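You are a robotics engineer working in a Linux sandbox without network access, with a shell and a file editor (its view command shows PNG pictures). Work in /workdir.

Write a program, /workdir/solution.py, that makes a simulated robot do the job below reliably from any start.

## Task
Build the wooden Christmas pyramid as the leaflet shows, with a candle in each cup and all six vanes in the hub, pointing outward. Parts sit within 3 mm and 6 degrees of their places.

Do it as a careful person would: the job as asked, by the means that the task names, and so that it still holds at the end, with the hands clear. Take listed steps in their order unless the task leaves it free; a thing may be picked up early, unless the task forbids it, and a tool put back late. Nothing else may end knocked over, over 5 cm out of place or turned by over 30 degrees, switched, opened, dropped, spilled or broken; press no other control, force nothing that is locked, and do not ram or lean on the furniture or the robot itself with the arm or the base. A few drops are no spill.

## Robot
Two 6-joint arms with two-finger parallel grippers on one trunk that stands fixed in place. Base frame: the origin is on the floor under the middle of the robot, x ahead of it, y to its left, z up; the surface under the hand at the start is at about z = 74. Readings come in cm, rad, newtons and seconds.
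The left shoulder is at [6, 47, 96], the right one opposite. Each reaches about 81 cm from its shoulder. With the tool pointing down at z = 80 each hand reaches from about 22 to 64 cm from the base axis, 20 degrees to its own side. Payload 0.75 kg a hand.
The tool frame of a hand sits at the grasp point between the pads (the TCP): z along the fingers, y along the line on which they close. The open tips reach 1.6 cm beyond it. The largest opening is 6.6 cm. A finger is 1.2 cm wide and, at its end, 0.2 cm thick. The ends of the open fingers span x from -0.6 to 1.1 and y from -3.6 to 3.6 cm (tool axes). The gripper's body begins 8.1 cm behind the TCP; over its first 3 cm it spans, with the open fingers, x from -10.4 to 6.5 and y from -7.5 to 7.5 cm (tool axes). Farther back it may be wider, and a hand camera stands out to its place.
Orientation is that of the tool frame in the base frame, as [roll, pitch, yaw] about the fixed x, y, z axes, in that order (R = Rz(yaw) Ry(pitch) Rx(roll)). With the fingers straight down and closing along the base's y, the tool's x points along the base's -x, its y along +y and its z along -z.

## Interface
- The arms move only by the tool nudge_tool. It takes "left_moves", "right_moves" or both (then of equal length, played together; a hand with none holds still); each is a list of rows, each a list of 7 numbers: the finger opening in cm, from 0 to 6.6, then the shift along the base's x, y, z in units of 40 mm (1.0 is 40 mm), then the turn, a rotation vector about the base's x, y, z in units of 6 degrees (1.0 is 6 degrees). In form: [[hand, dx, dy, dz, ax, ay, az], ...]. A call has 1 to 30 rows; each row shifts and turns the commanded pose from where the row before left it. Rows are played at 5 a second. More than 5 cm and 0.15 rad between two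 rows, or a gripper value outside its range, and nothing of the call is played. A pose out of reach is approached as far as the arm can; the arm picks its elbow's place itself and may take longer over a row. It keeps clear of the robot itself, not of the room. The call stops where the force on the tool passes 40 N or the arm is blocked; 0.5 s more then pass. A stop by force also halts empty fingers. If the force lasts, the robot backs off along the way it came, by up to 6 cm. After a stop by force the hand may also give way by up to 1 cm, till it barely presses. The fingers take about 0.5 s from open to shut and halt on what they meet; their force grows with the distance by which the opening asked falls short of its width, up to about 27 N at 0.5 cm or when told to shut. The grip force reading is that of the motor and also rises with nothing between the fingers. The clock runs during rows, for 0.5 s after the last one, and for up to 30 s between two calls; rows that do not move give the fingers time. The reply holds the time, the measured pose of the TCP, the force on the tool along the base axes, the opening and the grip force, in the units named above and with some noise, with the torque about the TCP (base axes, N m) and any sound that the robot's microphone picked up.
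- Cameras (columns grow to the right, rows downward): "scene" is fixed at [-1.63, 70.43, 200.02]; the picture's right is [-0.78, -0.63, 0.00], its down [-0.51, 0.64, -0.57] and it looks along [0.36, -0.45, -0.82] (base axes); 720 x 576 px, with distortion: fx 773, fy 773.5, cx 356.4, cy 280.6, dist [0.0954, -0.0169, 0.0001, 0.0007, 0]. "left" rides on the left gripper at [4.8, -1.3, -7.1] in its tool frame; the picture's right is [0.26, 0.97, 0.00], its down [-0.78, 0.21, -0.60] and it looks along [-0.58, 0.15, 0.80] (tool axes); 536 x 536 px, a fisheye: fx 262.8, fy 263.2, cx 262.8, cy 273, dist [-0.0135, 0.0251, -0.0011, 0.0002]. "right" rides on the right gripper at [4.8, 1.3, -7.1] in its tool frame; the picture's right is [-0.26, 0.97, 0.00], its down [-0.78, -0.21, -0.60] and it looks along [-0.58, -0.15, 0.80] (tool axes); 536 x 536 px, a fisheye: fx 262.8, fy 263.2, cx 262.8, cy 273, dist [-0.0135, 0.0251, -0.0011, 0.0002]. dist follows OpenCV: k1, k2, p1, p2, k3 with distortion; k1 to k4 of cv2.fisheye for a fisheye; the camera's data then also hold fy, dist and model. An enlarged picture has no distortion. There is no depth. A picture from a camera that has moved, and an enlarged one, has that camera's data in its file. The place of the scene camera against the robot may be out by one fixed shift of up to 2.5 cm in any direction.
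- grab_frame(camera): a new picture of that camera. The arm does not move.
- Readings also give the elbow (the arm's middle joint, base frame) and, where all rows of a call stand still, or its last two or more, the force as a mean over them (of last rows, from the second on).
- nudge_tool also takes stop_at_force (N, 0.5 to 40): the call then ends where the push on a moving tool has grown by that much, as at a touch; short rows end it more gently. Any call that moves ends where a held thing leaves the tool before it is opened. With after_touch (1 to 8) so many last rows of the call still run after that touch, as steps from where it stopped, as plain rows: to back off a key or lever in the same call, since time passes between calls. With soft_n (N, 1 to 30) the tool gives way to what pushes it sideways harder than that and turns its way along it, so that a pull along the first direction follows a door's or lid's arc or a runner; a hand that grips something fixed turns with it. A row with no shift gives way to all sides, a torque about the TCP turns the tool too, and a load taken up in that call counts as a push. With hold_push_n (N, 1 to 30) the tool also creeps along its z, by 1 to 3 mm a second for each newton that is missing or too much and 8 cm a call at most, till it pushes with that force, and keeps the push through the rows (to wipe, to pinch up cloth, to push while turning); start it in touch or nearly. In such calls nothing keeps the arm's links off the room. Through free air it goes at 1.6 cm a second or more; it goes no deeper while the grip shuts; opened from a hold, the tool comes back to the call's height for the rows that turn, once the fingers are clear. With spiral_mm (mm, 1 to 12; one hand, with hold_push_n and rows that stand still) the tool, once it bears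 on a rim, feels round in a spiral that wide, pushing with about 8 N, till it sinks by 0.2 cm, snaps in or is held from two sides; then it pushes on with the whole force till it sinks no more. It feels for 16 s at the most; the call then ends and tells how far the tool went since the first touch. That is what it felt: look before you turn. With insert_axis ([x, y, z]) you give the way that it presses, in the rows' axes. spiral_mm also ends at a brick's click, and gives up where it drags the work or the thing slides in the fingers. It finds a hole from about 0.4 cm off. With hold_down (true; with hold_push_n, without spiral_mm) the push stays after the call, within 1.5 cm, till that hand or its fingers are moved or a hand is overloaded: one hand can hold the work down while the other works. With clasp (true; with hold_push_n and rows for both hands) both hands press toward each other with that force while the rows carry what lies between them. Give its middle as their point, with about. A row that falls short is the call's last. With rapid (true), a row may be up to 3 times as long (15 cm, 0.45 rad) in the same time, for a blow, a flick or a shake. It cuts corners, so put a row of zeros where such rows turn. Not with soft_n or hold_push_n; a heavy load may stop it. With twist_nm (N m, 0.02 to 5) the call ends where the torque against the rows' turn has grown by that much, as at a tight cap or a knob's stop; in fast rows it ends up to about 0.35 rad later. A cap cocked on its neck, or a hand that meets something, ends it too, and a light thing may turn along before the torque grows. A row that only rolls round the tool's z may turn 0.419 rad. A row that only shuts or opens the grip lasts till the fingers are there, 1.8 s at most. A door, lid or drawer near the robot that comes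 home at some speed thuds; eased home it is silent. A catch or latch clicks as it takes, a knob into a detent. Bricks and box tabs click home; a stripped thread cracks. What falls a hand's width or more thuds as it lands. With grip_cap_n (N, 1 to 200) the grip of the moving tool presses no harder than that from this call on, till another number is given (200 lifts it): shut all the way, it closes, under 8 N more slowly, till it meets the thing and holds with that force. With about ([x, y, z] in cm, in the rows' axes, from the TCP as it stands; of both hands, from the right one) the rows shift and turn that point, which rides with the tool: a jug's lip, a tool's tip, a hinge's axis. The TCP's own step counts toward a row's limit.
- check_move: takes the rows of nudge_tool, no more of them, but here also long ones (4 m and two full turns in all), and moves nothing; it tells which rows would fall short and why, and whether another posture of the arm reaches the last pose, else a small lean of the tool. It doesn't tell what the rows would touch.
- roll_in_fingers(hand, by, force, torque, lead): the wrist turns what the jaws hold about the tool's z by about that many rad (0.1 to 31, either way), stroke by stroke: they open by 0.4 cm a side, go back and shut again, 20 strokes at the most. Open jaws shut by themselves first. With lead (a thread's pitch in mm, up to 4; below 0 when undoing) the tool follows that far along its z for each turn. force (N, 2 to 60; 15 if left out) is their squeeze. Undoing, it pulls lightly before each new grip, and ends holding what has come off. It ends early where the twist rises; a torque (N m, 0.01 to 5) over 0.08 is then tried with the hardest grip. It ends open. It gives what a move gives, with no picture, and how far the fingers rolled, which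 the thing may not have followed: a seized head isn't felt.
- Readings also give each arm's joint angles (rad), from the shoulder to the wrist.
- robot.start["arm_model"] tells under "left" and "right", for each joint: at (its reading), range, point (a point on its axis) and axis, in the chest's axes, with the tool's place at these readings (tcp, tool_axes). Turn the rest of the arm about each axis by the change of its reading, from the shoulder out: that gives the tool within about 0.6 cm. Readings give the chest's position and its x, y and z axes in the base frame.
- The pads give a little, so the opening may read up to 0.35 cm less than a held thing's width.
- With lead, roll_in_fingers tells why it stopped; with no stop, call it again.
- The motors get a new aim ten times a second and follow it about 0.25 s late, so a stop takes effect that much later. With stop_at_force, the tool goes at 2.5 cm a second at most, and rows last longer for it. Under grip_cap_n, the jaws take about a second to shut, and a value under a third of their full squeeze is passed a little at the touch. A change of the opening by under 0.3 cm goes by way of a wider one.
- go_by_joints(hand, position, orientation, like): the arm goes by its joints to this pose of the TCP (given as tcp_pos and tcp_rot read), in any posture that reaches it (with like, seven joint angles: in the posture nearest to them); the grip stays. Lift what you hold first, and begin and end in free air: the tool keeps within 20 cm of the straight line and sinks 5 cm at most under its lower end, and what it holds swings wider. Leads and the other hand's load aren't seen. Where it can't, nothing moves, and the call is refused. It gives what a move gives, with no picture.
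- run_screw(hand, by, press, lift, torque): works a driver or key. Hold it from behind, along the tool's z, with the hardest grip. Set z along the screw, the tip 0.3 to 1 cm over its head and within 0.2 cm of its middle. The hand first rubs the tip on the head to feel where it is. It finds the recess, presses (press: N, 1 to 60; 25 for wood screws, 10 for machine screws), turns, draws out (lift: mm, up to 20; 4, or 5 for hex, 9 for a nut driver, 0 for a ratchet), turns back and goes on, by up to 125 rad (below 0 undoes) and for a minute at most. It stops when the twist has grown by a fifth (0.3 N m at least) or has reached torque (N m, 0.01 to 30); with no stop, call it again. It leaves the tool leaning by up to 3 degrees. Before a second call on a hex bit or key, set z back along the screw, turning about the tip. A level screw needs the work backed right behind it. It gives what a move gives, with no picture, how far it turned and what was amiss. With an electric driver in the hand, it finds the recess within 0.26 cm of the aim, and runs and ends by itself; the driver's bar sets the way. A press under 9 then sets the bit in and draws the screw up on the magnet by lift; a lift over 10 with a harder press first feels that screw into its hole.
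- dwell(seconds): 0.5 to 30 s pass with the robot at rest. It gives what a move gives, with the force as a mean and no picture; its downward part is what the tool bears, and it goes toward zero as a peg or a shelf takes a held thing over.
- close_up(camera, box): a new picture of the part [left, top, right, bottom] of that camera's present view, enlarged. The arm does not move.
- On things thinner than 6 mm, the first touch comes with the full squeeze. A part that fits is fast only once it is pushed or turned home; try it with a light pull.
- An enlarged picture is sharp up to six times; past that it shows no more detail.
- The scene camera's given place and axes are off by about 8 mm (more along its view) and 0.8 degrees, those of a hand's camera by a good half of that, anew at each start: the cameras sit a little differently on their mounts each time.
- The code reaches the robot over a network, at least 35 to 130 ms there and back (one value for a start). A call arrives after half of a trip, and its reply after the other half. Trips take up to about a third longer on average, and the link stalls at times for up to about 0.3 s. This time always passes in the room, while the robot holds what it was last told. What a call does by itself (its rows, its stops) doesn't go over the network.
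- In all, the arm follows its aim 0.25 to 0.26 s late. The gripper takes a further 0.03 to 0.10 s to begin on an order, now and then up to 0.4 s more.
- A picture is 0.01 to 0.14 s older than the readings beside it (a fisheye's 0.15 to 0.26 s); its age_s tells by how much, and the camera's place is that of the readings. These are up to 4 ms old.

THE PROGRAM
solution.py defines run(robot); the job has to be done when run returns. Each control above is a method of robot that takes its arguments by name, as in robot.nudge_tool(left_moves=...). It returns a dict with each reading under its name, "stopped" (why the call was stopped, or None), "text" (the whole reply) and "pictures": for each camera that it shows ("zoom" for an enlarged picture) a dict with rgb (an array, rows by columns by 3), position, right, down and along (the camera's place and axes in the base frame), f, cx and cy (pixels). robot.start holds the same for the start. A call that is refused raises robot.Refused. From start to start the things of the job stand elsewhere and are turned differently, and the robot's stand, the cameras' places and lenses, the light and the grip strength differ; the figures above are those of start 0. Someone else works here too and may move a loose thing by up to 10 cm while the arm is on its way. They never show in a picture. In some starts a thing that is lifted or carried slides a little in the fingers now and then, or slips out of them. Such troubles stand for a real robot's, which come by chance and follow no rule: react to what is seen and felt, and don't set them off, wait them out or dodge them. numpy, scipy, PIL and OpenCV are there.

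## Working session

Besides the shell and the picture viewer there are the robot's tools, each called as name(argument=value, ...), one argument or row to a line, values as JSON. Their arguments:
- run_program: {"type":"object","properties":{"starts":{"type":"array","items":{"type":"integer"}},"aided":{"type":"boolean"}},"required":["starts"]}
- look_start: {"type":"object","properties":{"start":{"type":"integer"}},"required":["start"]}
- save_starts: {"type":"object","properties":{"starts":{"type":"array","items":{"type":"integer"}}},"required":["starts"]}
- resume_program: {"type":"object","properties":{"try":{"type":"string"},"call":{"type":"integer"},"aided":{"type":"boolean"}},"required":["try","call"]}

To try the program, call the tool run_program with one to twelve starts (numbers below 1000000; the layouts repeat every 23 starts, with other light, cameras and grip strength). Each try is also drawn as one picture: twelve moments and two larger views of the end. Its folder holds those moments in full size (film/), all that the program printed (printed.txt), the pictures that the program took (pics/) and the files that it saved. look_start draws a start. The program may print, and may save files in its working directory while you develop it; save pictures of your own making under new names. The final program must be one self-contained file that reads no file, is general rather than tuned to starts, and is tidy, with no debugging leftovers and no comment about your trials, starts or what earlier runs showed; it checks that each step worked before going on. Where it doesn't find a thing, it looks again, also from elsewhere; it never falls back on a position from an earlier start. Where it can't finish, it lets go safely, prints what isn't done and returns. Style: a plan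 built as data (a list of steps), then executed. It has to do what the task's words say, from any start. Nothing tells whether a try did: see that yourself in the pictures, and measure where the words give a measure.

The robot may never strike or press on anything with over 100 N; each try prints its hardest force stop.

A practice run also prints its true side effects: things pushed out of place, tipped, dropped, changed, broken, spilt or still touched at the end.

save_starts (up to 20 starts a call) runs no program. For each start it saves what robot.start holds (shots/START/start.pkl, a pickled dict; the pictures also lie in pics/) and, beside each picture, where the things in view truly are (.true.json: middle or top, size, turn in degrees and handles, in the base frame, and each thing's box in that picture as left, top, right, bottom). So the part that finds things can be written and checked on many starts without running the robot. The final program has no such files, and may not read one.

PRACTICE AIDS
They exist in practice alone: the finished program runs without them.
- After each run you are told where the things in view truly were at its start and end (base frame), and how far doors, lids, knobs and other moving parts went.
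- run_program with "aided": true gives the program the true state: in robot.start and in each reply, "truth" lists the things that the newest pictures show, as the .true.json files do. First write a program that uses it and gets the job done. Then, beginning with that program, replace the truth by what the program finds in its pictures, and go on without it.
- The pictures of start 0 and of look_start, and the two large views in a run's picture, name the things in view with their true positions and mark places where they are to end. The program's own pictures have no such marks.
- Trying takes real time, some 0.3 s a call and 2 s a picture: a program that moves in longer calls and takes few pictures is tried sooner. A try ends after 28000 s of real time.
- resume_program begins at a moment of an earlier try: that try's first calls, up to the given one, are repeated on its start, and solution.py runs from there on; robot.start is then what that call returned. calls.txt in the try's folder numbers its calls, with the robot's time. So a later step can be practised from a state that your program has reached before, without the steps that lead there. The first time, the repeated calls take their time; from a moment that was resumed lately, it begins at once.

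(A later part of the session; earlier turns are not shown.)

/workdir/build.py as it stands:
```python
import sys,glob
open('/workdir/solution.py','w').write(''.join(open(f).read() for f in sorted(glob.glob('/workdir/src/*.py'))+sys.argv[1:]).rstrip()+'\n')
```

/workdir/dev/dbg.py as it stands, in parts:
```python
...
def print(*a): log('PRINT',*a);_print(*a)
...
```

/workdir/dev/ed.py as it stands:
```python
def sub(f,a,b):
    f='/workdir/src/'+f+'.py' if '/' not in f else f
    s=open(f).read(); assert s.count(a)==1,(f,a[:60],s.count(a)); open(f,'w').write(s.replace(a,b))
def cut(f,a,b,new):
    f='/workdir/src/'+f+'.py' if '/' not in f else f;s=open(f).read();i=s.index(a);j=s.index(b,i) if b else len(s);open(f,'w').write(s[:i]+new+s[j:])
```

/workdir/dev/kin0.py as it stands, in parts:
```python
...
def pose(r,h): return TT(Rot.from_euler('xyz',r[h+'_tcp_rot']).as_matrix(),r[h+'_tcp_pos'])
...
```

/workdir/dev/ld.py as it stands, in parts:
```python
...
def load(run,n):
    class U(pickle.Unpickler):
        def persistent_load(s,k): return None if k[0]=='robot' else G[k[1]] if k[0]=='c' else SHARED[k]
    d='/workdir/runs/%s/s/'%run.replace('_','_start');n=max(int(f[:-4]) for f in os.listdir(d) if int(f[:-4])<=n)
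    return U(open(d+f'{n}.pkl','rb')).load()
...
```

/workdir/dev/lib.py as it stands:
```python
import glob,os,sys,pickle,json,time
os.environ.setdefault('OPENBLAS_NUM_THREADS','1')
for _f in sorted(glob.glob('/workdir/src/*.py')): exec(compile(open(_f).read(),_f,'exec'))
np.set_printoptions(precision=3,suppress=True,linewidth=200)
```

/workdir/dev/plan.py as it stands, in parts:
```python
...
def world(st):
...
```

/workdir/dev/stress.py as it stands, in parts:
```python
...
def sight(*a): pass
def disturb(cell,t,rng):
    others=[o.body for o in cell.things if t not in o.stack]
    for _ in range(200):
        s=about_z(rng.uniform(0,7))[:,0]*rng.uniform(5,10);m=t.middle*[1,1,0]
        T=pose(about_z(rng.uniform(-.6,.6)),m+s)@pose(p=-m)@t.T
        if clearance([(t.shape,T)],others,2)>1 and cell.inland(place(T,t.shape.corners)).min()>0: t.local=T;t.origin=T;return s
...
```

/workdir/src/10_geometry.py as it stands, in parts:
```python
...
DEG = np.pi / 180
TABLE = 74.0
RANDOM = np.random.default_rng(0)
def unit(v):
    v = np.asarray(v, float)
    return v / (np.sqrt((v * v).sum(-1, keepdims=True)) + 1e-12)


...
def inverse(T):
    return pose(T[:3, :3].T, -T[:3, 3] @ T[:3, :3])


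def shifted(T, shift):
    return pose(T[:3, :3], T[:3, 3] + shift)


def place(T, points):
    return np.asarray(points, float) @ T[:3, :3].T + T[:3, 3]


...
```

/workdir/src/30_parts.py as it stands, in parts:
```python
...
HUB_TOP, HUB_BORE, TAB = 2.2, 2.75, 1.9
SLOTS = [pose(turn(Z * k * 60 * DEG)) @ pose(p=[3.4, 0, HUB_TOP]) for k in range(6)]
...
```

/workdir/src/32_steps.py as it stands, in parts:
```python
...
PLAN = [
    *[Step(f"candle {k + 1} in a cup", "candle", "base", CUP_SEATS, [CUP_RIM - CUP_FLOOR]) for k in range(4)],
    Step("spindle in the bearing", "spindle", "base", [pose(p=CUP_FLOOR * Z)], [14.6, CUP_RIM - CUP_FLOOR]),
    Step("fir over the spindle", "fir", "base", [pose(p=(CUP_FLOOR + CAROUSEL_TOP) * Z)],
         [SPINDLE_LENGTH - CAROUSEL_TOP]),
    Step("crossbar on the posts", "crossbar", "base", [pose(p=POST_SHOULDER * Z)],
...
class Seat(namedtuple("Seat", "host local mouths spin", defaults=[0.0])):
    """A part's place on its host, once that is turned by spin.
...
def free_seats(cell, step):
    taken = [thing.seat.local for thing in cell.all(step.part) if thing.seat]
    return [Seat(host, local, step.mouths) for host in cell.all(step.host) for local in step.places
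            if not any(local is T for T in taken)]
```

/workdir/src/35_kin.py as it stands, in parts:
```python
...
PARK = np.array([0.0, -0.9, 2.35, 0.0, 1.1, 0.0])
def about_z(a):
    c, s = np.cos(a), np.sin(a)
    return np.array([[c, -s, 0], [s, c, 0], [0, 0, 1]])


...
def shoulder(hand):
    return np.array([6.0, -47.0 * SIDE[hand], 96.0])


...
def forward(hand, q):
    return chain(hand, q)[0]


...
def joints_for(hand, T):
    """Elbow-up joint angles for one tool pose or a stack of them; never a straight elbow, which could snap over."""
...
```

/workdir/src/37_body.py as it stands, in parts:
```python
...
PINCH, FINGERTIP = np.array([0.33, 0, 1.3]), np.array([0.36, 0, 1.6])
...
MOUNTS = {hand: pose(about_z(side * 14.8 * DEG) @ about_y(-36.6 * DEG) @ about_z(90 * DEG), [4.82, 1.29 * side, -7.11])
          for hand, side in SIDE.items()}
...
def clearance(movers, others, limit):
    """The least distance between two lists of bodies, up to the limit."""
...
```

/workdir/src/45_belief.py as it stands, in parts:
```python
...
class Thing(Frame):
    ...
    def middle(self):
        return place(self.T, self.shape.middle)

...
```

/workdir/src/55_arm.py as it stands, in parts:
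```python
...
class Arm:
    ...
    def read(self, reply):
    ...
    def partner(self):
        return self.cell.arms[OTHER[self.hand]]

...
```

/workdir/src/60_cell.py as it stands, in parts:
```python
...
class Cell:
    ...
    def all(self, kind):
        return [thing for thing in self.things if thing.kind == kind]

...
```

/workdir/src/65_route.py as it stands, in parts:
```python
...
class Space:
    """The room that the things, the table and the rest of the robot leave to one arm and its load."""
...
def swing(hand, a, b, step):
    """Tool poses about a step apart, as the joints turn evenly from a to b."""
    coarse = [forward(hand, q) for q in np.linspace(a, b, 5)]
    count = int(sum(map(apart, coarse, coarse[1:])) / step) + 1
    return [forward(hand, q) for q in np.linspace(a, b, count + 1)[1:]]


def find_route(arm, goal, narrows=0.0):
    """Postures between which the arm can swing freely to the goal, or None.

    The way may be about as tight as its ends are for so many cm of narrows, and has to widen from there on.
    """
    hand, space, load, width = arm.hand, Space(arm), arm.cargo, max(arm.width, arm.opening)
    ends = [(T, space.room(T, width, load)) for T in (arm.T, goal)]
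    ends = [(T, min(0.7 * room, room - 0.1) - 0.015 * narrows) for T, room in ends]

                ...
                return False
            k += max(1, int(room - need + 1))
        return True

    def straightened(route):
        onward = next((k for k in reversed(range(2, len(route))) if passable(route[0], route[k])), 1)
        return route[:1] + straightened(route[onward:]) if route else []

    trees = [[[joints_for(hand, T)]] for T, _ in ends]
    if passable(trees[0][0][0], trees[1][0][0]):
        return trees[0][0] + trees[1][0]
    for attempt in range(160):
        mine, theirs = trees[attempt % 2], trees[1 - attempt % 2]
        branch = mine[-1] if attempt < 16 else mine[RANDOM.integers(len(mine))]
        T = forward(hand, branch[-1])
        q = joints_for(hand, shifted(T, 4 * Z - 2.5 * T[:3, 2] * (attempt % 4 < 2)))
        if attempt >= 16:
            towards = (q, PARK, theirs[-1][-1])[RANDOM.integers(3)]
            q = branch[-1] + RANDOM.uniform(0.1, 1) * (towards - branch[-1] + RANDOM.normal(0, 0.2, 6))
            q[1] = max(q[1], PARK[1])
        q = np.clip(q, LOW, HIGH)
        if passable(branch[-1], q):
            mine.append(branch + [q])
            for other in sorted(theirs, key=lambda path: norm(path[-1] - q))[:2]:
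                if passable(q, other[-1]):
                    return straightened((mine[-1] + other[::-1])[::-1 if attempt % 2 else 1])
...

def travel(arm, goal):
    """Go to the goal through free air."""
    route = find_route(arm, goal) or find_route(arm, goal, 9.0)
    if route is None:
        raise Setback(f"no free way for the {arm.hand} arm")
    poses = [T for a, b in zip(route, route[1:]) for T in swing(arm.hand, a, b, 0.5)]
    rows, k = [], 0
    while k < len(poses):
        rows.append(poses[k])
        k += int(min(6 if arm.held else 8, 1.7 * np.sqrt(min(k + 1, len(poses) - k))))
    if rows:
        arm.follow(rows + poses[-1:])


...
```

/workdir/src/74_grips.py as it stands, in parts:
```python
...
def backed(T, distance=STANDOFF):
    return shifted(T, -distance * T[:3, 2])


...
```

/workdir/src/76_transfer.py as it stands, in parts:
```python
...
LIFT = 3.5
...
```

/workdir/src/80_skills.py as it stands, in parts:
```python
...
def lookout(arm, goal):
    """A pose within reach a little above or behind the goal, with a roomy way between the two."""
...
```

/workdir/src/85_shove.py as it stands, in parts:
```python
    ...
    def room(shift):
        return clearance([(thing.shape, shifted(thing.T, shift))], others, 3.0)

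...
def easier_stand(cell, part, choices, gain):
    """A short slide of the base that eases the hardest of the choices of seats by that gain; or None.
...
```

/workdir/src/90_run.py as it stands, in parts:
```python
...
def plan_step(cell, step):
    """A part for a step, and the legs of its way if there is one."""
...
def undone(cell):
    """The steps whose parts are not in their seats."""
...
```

View /workdir/m.png

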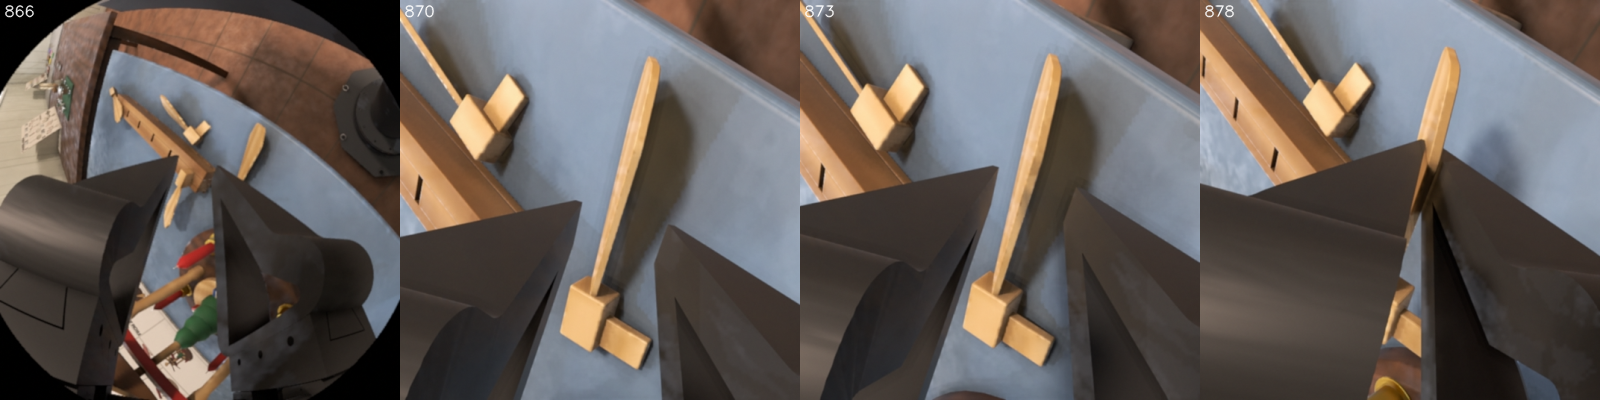

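```bash
cd /workdir && cat > dev/stuck.py <<'EOF'
import sys;ARGS=sys.argv[1:]
__name__='x';exec(open('/workdir/dev/plan.py').read())
def cam(n,h='left'):
    d=json.load(open(glob.glob(f'/workdir/runs/048_start425/pics/{n}_*.json')[0])); return pose(np.c_[d['right'],d['down'],d['along']],d['position'])
def setup(slots=(0,)):
    cell=world(str(103+(425-103)%23))
    B=cell.kit[0];B.local=pose(about_z(-86*DEG),[49.8,-3.8,TABLE])
    for step in PLAN[:8]:
        t=[t for t in cell.all(step.part) if not t.seat][0];s=free_seats(cell,step)[0];t.parent,t.local,t.seat=s.host,s.local,s
    H=cell.all('hub')[0];H.local=H.local@pose(about_z((110+86)*DEG))
    V=cell.all('vane');mine=min(V,key=lambda v:norm(v.middle[:2]-[33.6,-13.1]))
    far=sorted([v for v in V if v is not mine],key=lambda v:-v.middle[0])
    for v,k in zip(far,slots):
        s=Seat(H,SLOTS[k],[TAB]);v.parent,v.local,v.seat=H,s.local,s
    C=cam(866);C[:3,3]=cam(878)[:3,3];u,_,vt=np.linalg.svd(C[:3,:3]);C[:3,:3]=u@vt
    arm=cell.arms['left'];arm.T=C@inverse(MOUNTS['left']);arm.width=0.2;arm.opening=0
    cell.arms['right'].T=forward('right',PARK)
    T=shifted(mine.T,3.5*Z);mine.parent,mine.local=arm,inverse(arm.T)@T
    return cell,arm,mine
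if ARGS[:1]==['run']:
  for slots in ((0,1),(1,2),(0,1,2)):
    cell,arm,mine=setup(slots)
    print(slots,[v.middle.round(1) for v in cell.all('vane') if v.seat],'tcp',arm.T[:3,3],'pinch',place(arm.T,PINCH),'vane',mine.middle,'q',joints_for('left',arm.T))
    sp=Space(arm);print('room',sp.room(arm.T,0.2,arm.cargo),[(t.kind,round(clearance(arm.bodies,[t.body],9),1)) for t in cell.things if t is not mine and clearance(arm.bodies,[t.body],9)<5])
    for d in (X,-X,Y,-Y,Z,-Z,-arm.T[:3,2]): print(d,[round(sp.room(shifted(arm.T,k*d),0.2,arm.cargo),1) for k in (1,2,3,5,8,12)])
    goal=forward('left',PARK);t0=time.time()
    print([[find_route(arm,goal,n) is not None for n in (0,9)] for _ in range(5)],time.time()-t0)
EOF
grep -n "^X, Y\|^X" src/*.py; python3 dev/stuck.py run
```

```text
src/10_geometry.py:3:X, Y, Z = np.eye(3)
(0, 1) [array([47.2,  3.3, 95.6]), array([42.4, -2.5, 95.6])] tcp [ 31.157 -12.923  79.819] pinch [ 30.916 -13.907  78.939] vane [ 33.296 -12.944  78.587] q [1.088 0.871 1.31  0.996 0.336 0.389]
room 2.4520378681787354 [('spindle', np.float64(4.5)), ('rack', np.float64(4.7)), ('candle', np.float64(3.3)), ('hub', np.float64(3.5)), ('vane', np.float64(3.1))]
[1. 0. 0.] [np.float64(2.0), np.float64(1.5), np.float64(0.7), np.float64(-0.2), np.float64(-0.9), np.float64(-1.7)]
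[-1. -0. -0.] [np.float64(2.6), np.float64(2.8), np.float64(2.9), np.float64(1.8), np.float64(-1.0), np.float64(-1.9)]
[0. 1. 0.] [np.float64(2.2), np.float64(2.0), np.float64(1.6), np.float64(1.4), np.float64(1.3), np.float64(1.6)]
[-0. -1. -0.] [np.float64(1.8), np.float64(1.4), np.float64(1.2), np.float64(-0.3), np.float64(-0.0), np.float64(0.8)]
[0. 0. 1.] [np.float64(2.4), np.float64(1.8), np.float64(1.2), np.float64(-0.2), np.float64(-2.0), np.float64(-0.4)]
[-0. -0. -1.] [np.float64(2.4), np.float64(1.5), np.float64(0.5), np.float64(-1.5), np.float64(-4.5), np.float64(-8.5)]
[-0.066  0.722  0.688] [np.float64(2.4), np.float64(1.7), np.float64(1.1), np.float64(0.7), np.float64(0.7), np.float64(2.0)]
[[False, True], [False, False], [False, False], [False, False], [False, False]] 19.496811389923096
(1, 2) [array([42.4, -2.5, 95.6]), array([44.9, -9.6, 95.6])] tcp [ 31.157 -12.923  79.819] pinch [ 30.916 -13.907  78.939] vane [ 33.296 -12.944  78.587] q [1.088 0.871 1.31  0.996 0.336 0.389]
room 2.4520378681787354 [('spindle', np.float64(4.5)), ('rack', np.float64(4.7)), ('candle', np.float64(3.3)), ('hub', np.float64(3.5)), ('vane', np.float64(3.1))]
[1. 0. 0.] [np.float64(2.0), np.float64(1.5), np.float64(0.7), np.float64(-0.2), np.float64(-0.9), np.float64(-1.7)]
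[-1. -0. -0.] [np.float64(2.6), np.float64(2.8), np.float64(2.9), np.float64(1.8), np.float64(-1.0), np.float64(-1.9)]
[0. 1. 0.] [np.float64(2.2), np.float64(2.0), np.float64(1.6), np.float64(1.4), np.float64(1.3), np.float64(1.6)]
[-0. -1. -0.] [np.float64(1.8), np.float64(1.4), np.float64(1.2), np.float64(-0.3), np.float64(-0.0), np.float64(0.8)]
[0. 0. 1.] [np.float64(2.4), np.float64(1.8), np.float64(1.2), np.float64(-0.2), np.float64(-2.0), np.float64(-0.4)]
[-0. -0. -1.] [np.float64(2.4), np.float64(1.5), np.float64(0.5), np.float64(-1.5), np.float64(-4.5), np.float64(-8.5)]
[-0.066  0.722  0.688] [np.float64(2.4), np.float64(1.7), np.float64(1.1), np.float64(0.7), np.float64(0.7), np.float64(2.0)]
[[False, True], [False, False], [False, True], [False, True], [False, False]] 17.726070880889893
(0, 1, 2) [array([44.9, -9.6, 95.6]), array([47.2,  3.3, 95.6]), array([42.4, -2.5, 95.6])] tcp [ 31.157 -12.923  79.819] pinch [ 30.916 -13.907  78.939] vane [ 33.296 -12.944  78.587] q [1.088 0.871 1.31  0.996 0.336 0.389]
room 2.4520378681787354 [('spindle', np.float64(4.5)), ('rack', np.float64(4.7)), ('candle', np.float64(3.3)), ('hub', np.float64(3.5)), ('vane', np.float64(3.1))]
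[1. 0. 0.] [np.float64(2.0), np.float64(1.5), np.float64(0.7), np.float64(-0.2), np.float64(-0.9), np.float64(-1.7)]
[-1. -0. -0.] [np.float64(2.6), np.float64(2.8), np.float64(2.9), np.float64(1.8), np.float64(-1.0), np.float64(-1.9)]
[0. 1. 0.] [np.float64(2.2), np.float64(2.0), np.float64(1.6), np.float64(1.4), np.float64(1.3), np.float64(1.6)]
[-0. -1. -0.] [np.float64(1.8), np.float64(1.4), np.float64(1.2), np.float64(0.9), np.float64(0.8), np.float64(0.8)]
[0. 0. 1.] [np.float64(2.4), np.float64(1.8), np.float64(1.2), np.float64(-0.2), np.float64(-2.0), np.float64(-0.4)]
[-0. -0. -1.] [np.float64(2.4), np.float64(1.5), np.float64(0.5), np.float64(-1.5), np.float64(-4.5), np.float64(-8.5)]
[-0.066  0.722  0.688] [np.float64(2.4), np.float64(1.7), np.float64(1.1), np.float64(0.7), np.float64(0.7), np.float64(2.0)]
[[False, False], [False, False], [False, False], [False, False], [False, False]] 26.50192165374756
```

```bash
cd /workdir && python3 - <<'EOF'
import sys; sys.path.insert(0,'dev')
from ed import *
sub('65_route','''    trees = [[[joints_for(hand, T)]] for T, _ in ends]
''','''    def edging_out(T):
        """The roomiest of some short steps that lead up and towards the shoulder."""
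        out = unit(shoulder(hand) + 30 * Z - T[:3, 3])
        steps = 2.5 * unit(out + RANDOM.normal(0, 0.8, (12, 3)))
        return max(steps, key=lambda step: space.room(shifted(T, step), width, load, 3.0) + 0.25 * step @ out)

    trees = [[[joints_for(hand, T)]] for T, _ in ends]
''')
sub('65_route','''        branch = mine[-1] if attempt < 16 else mine[RANDOM.integers(len(mine))]
        T = forward(hand, branch[-1])
        q = joints_for(hand, shifted(T, 4 * Z - 2.5 * T[:3, 2] * (attempt % 4 < 2)))
        if attempt >= 16:
''','''        guided = attempt < (40 if narrows else 16)
        branch = mine[-1] if guided else mine[RANDOM.integers(len(mine))]
        T = forward(hand, branch[-1])
        step = edging_out(T) if narrows and guided else 4 * Z - 2.5 * T[:3, 2] * (attempt % 4 < 2)
        q = joints_for(hand, shifted(T, step))
        if not guided:
''')
EOF
cat >> dev/stuck.py <<'EOF'
if ARGS[:1]==['rate']:
  for slots in ((0,1),(1,2),(0,1,2),(0,1,2,3,5)):
    cell,arm,mine=setup(slots);goal=forward('left',PARK);t0=time.time();res=[]
    for _ in range(10):
        r=find_route(arm,goal,9.0)
        res.append(r and round(float(min(Space(arm).room(T,0.2,arm.cargo) for a,b in zip(r,r[1:]) for T in swing('left',a,b,0.5))),1))
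    print(slots,res,round(time.time()-t0))
EOF
python3 dev/stuck.py rate
```

```text
(0, 1) [1.8, 1.8, 1.6, 1.7, 2.0, 1.7, 1.7, 1.8, 1.9, 1.7] 7
(1, 2) [1.9, 2.0, 1.8, 1.8, 1.7, 1.6, 1.8, 1.6, 1.8, 2.2] 7
(0, 1, 2) [1.8, 1.8, 1.8, 1.6, 1.9, 2.0, 1.7, 1.7, 1.7, 1.7] 8
(0, 1, 2, 3, 5) [1.8, 1.7, 1.8, 1.6, 1.8, 1.8, 1.6, 1.5, 1.8, 2.3] 8
```

```bash
cd /workdir && cat > dev/routes.py <<'EOF'
import sys;ARGS=sys.argv[1:]
__name__='x';exec(open('/workdir/dev/plan.py').read())
_s=open('/workdir/bak/src_j/65_route.py').read();exec(_s[_s.index('def find_route'):_s.index('def travel')].replace('find_route','old_route'))
N=Counter()
def check(arm,a,b,tag):
    arm.T=a;arm.partner.T=forward(arm.partner.hand,PARK);N['all']+=1
    if find_route(arm,b) is None:
        o=sum(old_route(arm,b,9.) is not None for _ in range(3));n=sum(find_route(arm,b,9.) is not None for _ in range(3))
        N['hard']+=1;N['old']+=o;N['new']+=n
        print('  ',seed,tag,arm.hand,'old',o,'new',n,'room',round(Space(arm).room(a,arm.opening,arm.cargo),1),round(Space(arm).room(b,arm.opening,arm.cargo),1),flush=True)
def legs_ok(t,legs):
    for l in (legs[0],legs[-1]):
        arm=l.arm;P=forward(arm.hand,PARK);keep=t.parent,t.local
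        if l.action=='pick':
            arm.opening=arm.width=l.grip.gape;g=backed(l.tool);arm.partner.T=forward(arm.partner.hand,PARK);L=lookout(arm,g)
            check(arm,P,L,t.kind+' to lookout');check(arm,L,g,t.kind+' down')
            t.parent,t.local=arm,inverse(l.tool)@t.T;arm.opening=arm.width=l.grip.width
            check(arm,shifted(l.tool,LIFT*Z),P,t.kind+' out')
        else:
            t.parent,t.local=arm,inverse(l.grip.T);arm.opening=arm.width=l.grip.width;arm.partner.T=forward(arm.partner.hand,PARK)
            g=shifted(l.tool,(l.target.mouths[0]+2)*Z);L=lookout(arm,g)
            check(arm,P,L,t.kind+' to seat lookout');check(arm,L,g,t.kind+' seat down')
            s=l.target;t.parent,t.local=s.host,s.local;arm.opening=arm.width=l.grip.gape
            check(arm,backed(l.tool),P,t.kind+' seat out')
        t.parent,t.local=keep
def go(cell):
    for n in range(40):
        if not undone(cell): return True
        step=undone(cell)[0]
        t,legs=plan_step(cell,step);seats=free_seats(cell,step)
        st_=easier_stand(cell,t,[[s] for s in seats],0.6) if step.part=='candle' else None if legs else easier_stand(cell,t,[seats],10)
        if st_ is not None: st_=st_[3];B=cell.kit[0];B.nudges+=1;B.local=st_;continue
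        if not legs: s=seats[0]
        else:
            h=legs[-1].target.spin
            if h: H=legs[-1].target.host;H.local=H.local@pose(about_z(h));continue
            legs_ok(t,legs);s=legs[-1].target
        t.parent,t.local,t.seat=s.host,s.local,s
for seed in range(int(ARGS[0]),int(ARGS[1])):
    cell=world(str(103+seed%23))
    if len(cell.things)<19: continue
    print(seed,go(cell),dict(N),flush=True)
EOF
for a in 0 12; do (OMP_NUM_THREADS=1 timeout 1100 python3 dev/routes.py $a $((a+12)) > /tmp/rt$a.txt 2>&1 &) ; done; sleep 5; for i in $(seq 110); do pgrep -f dev/routes.py >/dev/null || break; sleep 5; done; cat /tmp/rt0.txt /tmp/rt12.txt
```

```text
0 True {'all': 84}
1 True {'all': 168}
2 True {'all': 252}
3 True {'all': 336}
4 True {'all': 420}
5 True {'all': 504}
   7 vane out left old 3 new 3 room 2.6 5.0
7 True {'all': 588, 'hard': 1, 'old': 3, 'new': 3}
8 True {'all': 672, 'hard': 1, 'old': 3, 'new': 3}
9 True {'all': 756, 'hard': 1, 'old': 3, 'new': 3}
11 True {'all': 840, 'hard': 1, 'old': 3, 'new': 3}
12 True {'all': 84}
14 True {'all': 162}
15 True {'all': 246}
   16 vane out right old 3 new 3 room 1.2 5.0
16 True {'all': 330, 'hard': 1, 'old': 3, 'new': 3}
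17 True {'all': 414, 'hard': 1, 'old': 3, 'new': 3}
18 True {'all': 498, 'hard': 1, 'old': 3, 'new': 3}
19 True {'all': 582, 'hard': 1, 'old': 3, 'new': 3}
20 True {'all': 666, 'hard': 1, 'old': 3, 'new': 3}
21 True {'all': 744, 'hard': 1, 'old': 3, 'new': 3}
22 True {'all': 828, 'hard': 1, 'old': 3, 'new': 3}
   23 vane out left old 2 new 3 room 1.9 5.0
23 True {'all': 912, 'hard': 2, 'old': 5, 'new': 6}
```

```bash
cd /workdir && python3 - <<'EOF'
s=open('dev/routes.py').read()
t=open('dev/stress.py').read()
d=t[t.index('def disturb'):t.index('def go')]
s=s[:s.index('for seed in range')]+d+'''for seed in range(int(ARGS[0]),int(ARGS[1])):
    cell=world(str(103+seed%23));rng=np.random.default_rng(seed)
    if len(cell.things)<19: continue
    B=cell.kit[0];T0=B.local
    for _ in range(20):
        B.local=T0;s=disturb(cell,B,rng)
        if s is not None and s[0]<0: break
    for step in PLAN[:8]:
        t=[t for t in cell.all(step.part) if not t.seat][0];s=free_seats(cell,step)[0];t.parent,t.local,t.seat=s.host,s.local,s
    print(seed,B.T[:2,3].round(),go(cell),dict(N),flush=True)
'''
open('dev/routes2.py','w').write(s)
EOF
for a in 0 46; do (OMP_NUM_THREADS=1 timeout 540 python3 dev/routes2.py $a $((a+46)) > /tmp/rt$a.txt 2>&1 &) ; done; sleep 5; for i in $(seq 110); do pgrep -f dev/routes2.py >/dev/null || break; sleep 5; done; for f in /tmp/rt0.txt /tmp/rt46.txt; do grep "^ " $f; tail -1 $f; done
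```

```text
   8 vane out left old 2 new 3 room 1.3 5.0
   14 vane out left old 3 new 3 room 0.9 5.0
   16 vane out left old 2 new 3 room 1.1 5.0
   19 vane out left old 3 new 3 room 1.5 5.0
27 [54.  2.] True {'all': 900, 'hard': 4, 'old': 10, 'new': 12}
   57 vane out left old 2 new 3 room 1.3 5.0
   62 vane out left old 3 new 3 room 0.9 5.0
   63 vane out right old 1 new 3 room 0.4 5.0
   66 vane down right old 2 new 3 room 0.5 1.2
   66 vane out right old 0 new 3 room 1.7 5.0
   66 vane out right old 1 new 3 room 1.2 5.0
80 [51. -4.] True {'all': 1080, 'hard': 6, 'old': 9, 'new': 18}
```

```bash
cd /workdir && python3 build.py && python3 -c "import solution" && diff bak/solution_048.py solution.py; awk 'length>120' solution.py | wc -l; md5sum solution.py; cp solution.py bak/solution_049.py; rm -rf bak/src_k; cp -r src bak/src_k; sed -n '/^def find_route/,/^def travel/p' solution.py; cat dev/vanes.py; cat /tmp/m2.py | head -20
```

```text
1157a1158,1163
>     def edging_out(T):
>         """The roomiest of some short steps that lead up and towards the shoulder."""
>         out = unit(shoulder(hand) + 30 * Z - T[:3, 3])
>         steps = 2.5 * unit(out + RANDOM.normal(0, 0.8, (12, 3)))
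>         return max(steps, key=lambda step: space.room(shifted(T, step), width, load, 3.0) + 0.25 * step @ out)
> 
1163c1169,1170
<         branch = mine[-1] if attempt < 16 else mine[RANDOM.integers(len(mine))]
---
>         guided = attempt < (40 if narrows else 16)
>         branch = mine[-1] if guided else mine[RANDOM.integers(len(mine))]
1165,1166c1172,1174
<         q = joints_for(hand, shifted(T, 4 * Z - 2.5 * T[:3, 2] * (attempt % 4 < 2)))
<         if attempt >= 16:
---
>         step = edging_out(T) if narrows and guided else 4 * Z - 2.5 * T[:3, 2] * (attempt % 4 < 2)
>         q = joints_for(hand, shifted(T, step))
>         if not guided:
0
ccebca754b2deecc150832fe8609d854  solution.py
def find_route(arm, goal, narrows=0.0):
    """Postures between which the arm can swing freely to the goal, or None.

    The way may be about as tight as its ends are for so many cm of narrows, and has to widen from there on.
    """
    hand, space, load, width = arm.hand, Space(arm), arm.cargo, max(arm.width, arm.opening)
    ends = [(T, space.room(T, width, load)) for T in (arm.T, goal)]
    ends = [(T, min(0.7 * room, room - 0.1) - 0.015 * narrows) for T, room in ends]

    def passable(a, b):
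        poses, k = swing(hand, a, b, 1.0), 0
        while k < len(poses):
            room = space.room(poses[k], width, load, 7.0)
            need = min(2.5, *(least + 0.12 * max(norm(poses[k][:3, 3] - T[:3, 3]) - narrows, 0) for T, least in ends))
            if room < need:
                return False
            k += max(1, int(room - need + 1))
        return True

    def straightened(route):
        onward = next((k for k in reversed(range(2, len(route))) if passable(route[0], route[k])), 1)
        return route[:1] + straightened(route[onward:]) if route else []

    def edging_out(T):
        """The roomiest of some short steps that lead up and towards the shoulder."""
        out = unit(shoulder(hand) + 30 * Z - T[:3, 3])
        steps = 2.5 * unit(out + RANDOM.normal(0, 0.8, (12, 3)))
        return max(steps, key=lambda step: space.room(shifted(T, step), width, load, 3.0) + 0.25 * step @ out)

    trees = [[[joints_for(hand, T)]] for T, _ in ends]
    if passable(trees[0][0][0], trees[1][0][0]):
        return trees[0][0] + trees[1][0]
    for attempt in range(160):
        mine, theirs = trees[attempt % 2], trees[1 - attempt % 2]
        guided = attempt < (40 if narrows else 16)
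        branch = mine[-1] if guided else mine[RANDOM.integers(len(mine))]
        T = forward(hand, branch[-1])
        step = edging_out(T) if narrows and guided else 4 * Z - 2.5 * T[:3, 2] * (attempt % 4 < 2)
        q = joints_for(hand, shifted(T, step))
        if not guided:
            towards = (q, PARK, theirs[-1][-1])[RANDOM.integers(3)]
            q = branch[-1] + RANDOM.uniform(0.1, 1) * (towards - branch[-1] + RANDOM.normal(0, 0.2, 6))
            q[1] = max(q[1], PARK[1])
        q = np.clip(q, LOW, HIGH)
        if passable(branch[-1], q):
            mine.append(branch + [q])
            for other in sorted(theirs, key=lambda path: norm(path[-1] - q))[:2]:
                if passable(q, other[-1]):
                    return straightened((mine[-1] + other[::-1])[::-1 if attempt % 2 else 1])
    return None


def travel(arm, goal):
"""Vane offsets from mm-rounded truth: hub centre and turn are refined within their rounding by the well-centred vanes."""
import numpy as np
def show(D):
    for s,(x,y,a,V) in D.items():
        V=np.array(V,float);k=np.round((V[:,2]-a)/60);assert len(set(k%6))==6
        g=np.stack(np.meshgrid(x+np.linspace(-.05,.05,11),y+np.linspace(-.05,.05,11),a+np.linspace(-.5,.5,11)),-1).reshape(-1,1,3)
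        t=np.radians(g[...,2]+60*k);u=np.radians(V[:,2]);c=g[...,0]+1j*g[...,1];p=V[:,0]+1j*V[:,1]
        b=(abs(c+3.4*np.exp(1j*t)+4.18*np.exp(1j*u)-p)**2).sum(1).argmin()
        print(s,*['%.1fmm/%+.1f'%v for v in zip(10*abs(c[b]+7.58*np.exp(1j*t[b])-p),np.degrees(u-t[b]))])
import sys;sys.path.insert(0,'/workdir/dev')
from vanes import show
show({312:(51.8,-4.4,-51,[(54.5,2.7,69),(47.1,1.5,129),(56.6,-10.2,-50),(49.3,-11.5,-109),(59.3,-3.2,9),(44.3,-5.5,-171)]),
313:(40.2,11.7,-30,[(46.8,15.5,30),(33.7,7.9,-150),(40.3,4.1,-90),(40.2,19.3,90),(33.7,15.5,150),(46.8,7.9,-30)]),
314:(51.8,6.4,125,[(56.2,.3,-54),(55,13.3,66),(59.4,7.2,5),(47.4,12.6,125),(48.8,-.5,-113),(44.3,5.5,-172)]),
315:(47,4.9,-39,[(39.9,2.3,-160),(41.1,9.7,141),(54.1,7.5,20),(45.8,-2.6,-100),(48.5,12.4,78),(52.9,.1,-39)]),
316:(55.1,4,0,[(51.3,10.6,121),(47.6,3.8,-177),(51.4,-2.6,-119),(62.7,4.1,0),(58.9,10.6,60),(59,-2.5,-60)]),
317:(52,-5.1,13,[(49.8,-12.3,-107),(44.6,-6.5,-170),(59.4,-3.4,13),(46.9,.5,133),(54.3,2.2,73),(57.2,-10.6,-47)]),
318:(51,-.3,-47,[(45.9,5.3,133),(43.7,-2.1,-166),(49,-7.6,-105),(53.3,6.9,73),(56.2,-5.8,-46),(58.4,1.4,13)]),
319:(54.1,-.9,-58,[(50,5.5,123),(50.7,-7.7,-115),(58.2,-7.3,-57),(61.7,-.6,2),(57.6,5.8,62),(46.5,-1.1,-178)]),
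320:(46.5,-6.7,178,[(50.2,-13.4,-61),(39,-6.5,178),(54.1,-6.9,-2),(42.7,-13.3,-119),(50.5,-.3,58),(42.9,-.1,119)]),
321:(51.5,.7,157,[(44.4,3.4,160),(57.5,5.3,37),(58.5,-2.3,-23),(52.5,-6.9,-83),(50.4,8.1,100),(45.5,-4,-142)]),
322:(51.9,6.3,44,[(46.4,1,-136),(44.6,8.4,164),(59.2,4.1,-16),(50.2,13.7,103),(57.4,11.5,44),(53.7,-1.1,-76)]),
323:(47.5,12.1,-45,[(42.2,17.5,134),(40.2,10.1,-165),(52.9,6.7,-45),(45.6,4.7,-105),(54.8,14.1,15),(49.4,19.4,75)])})
```

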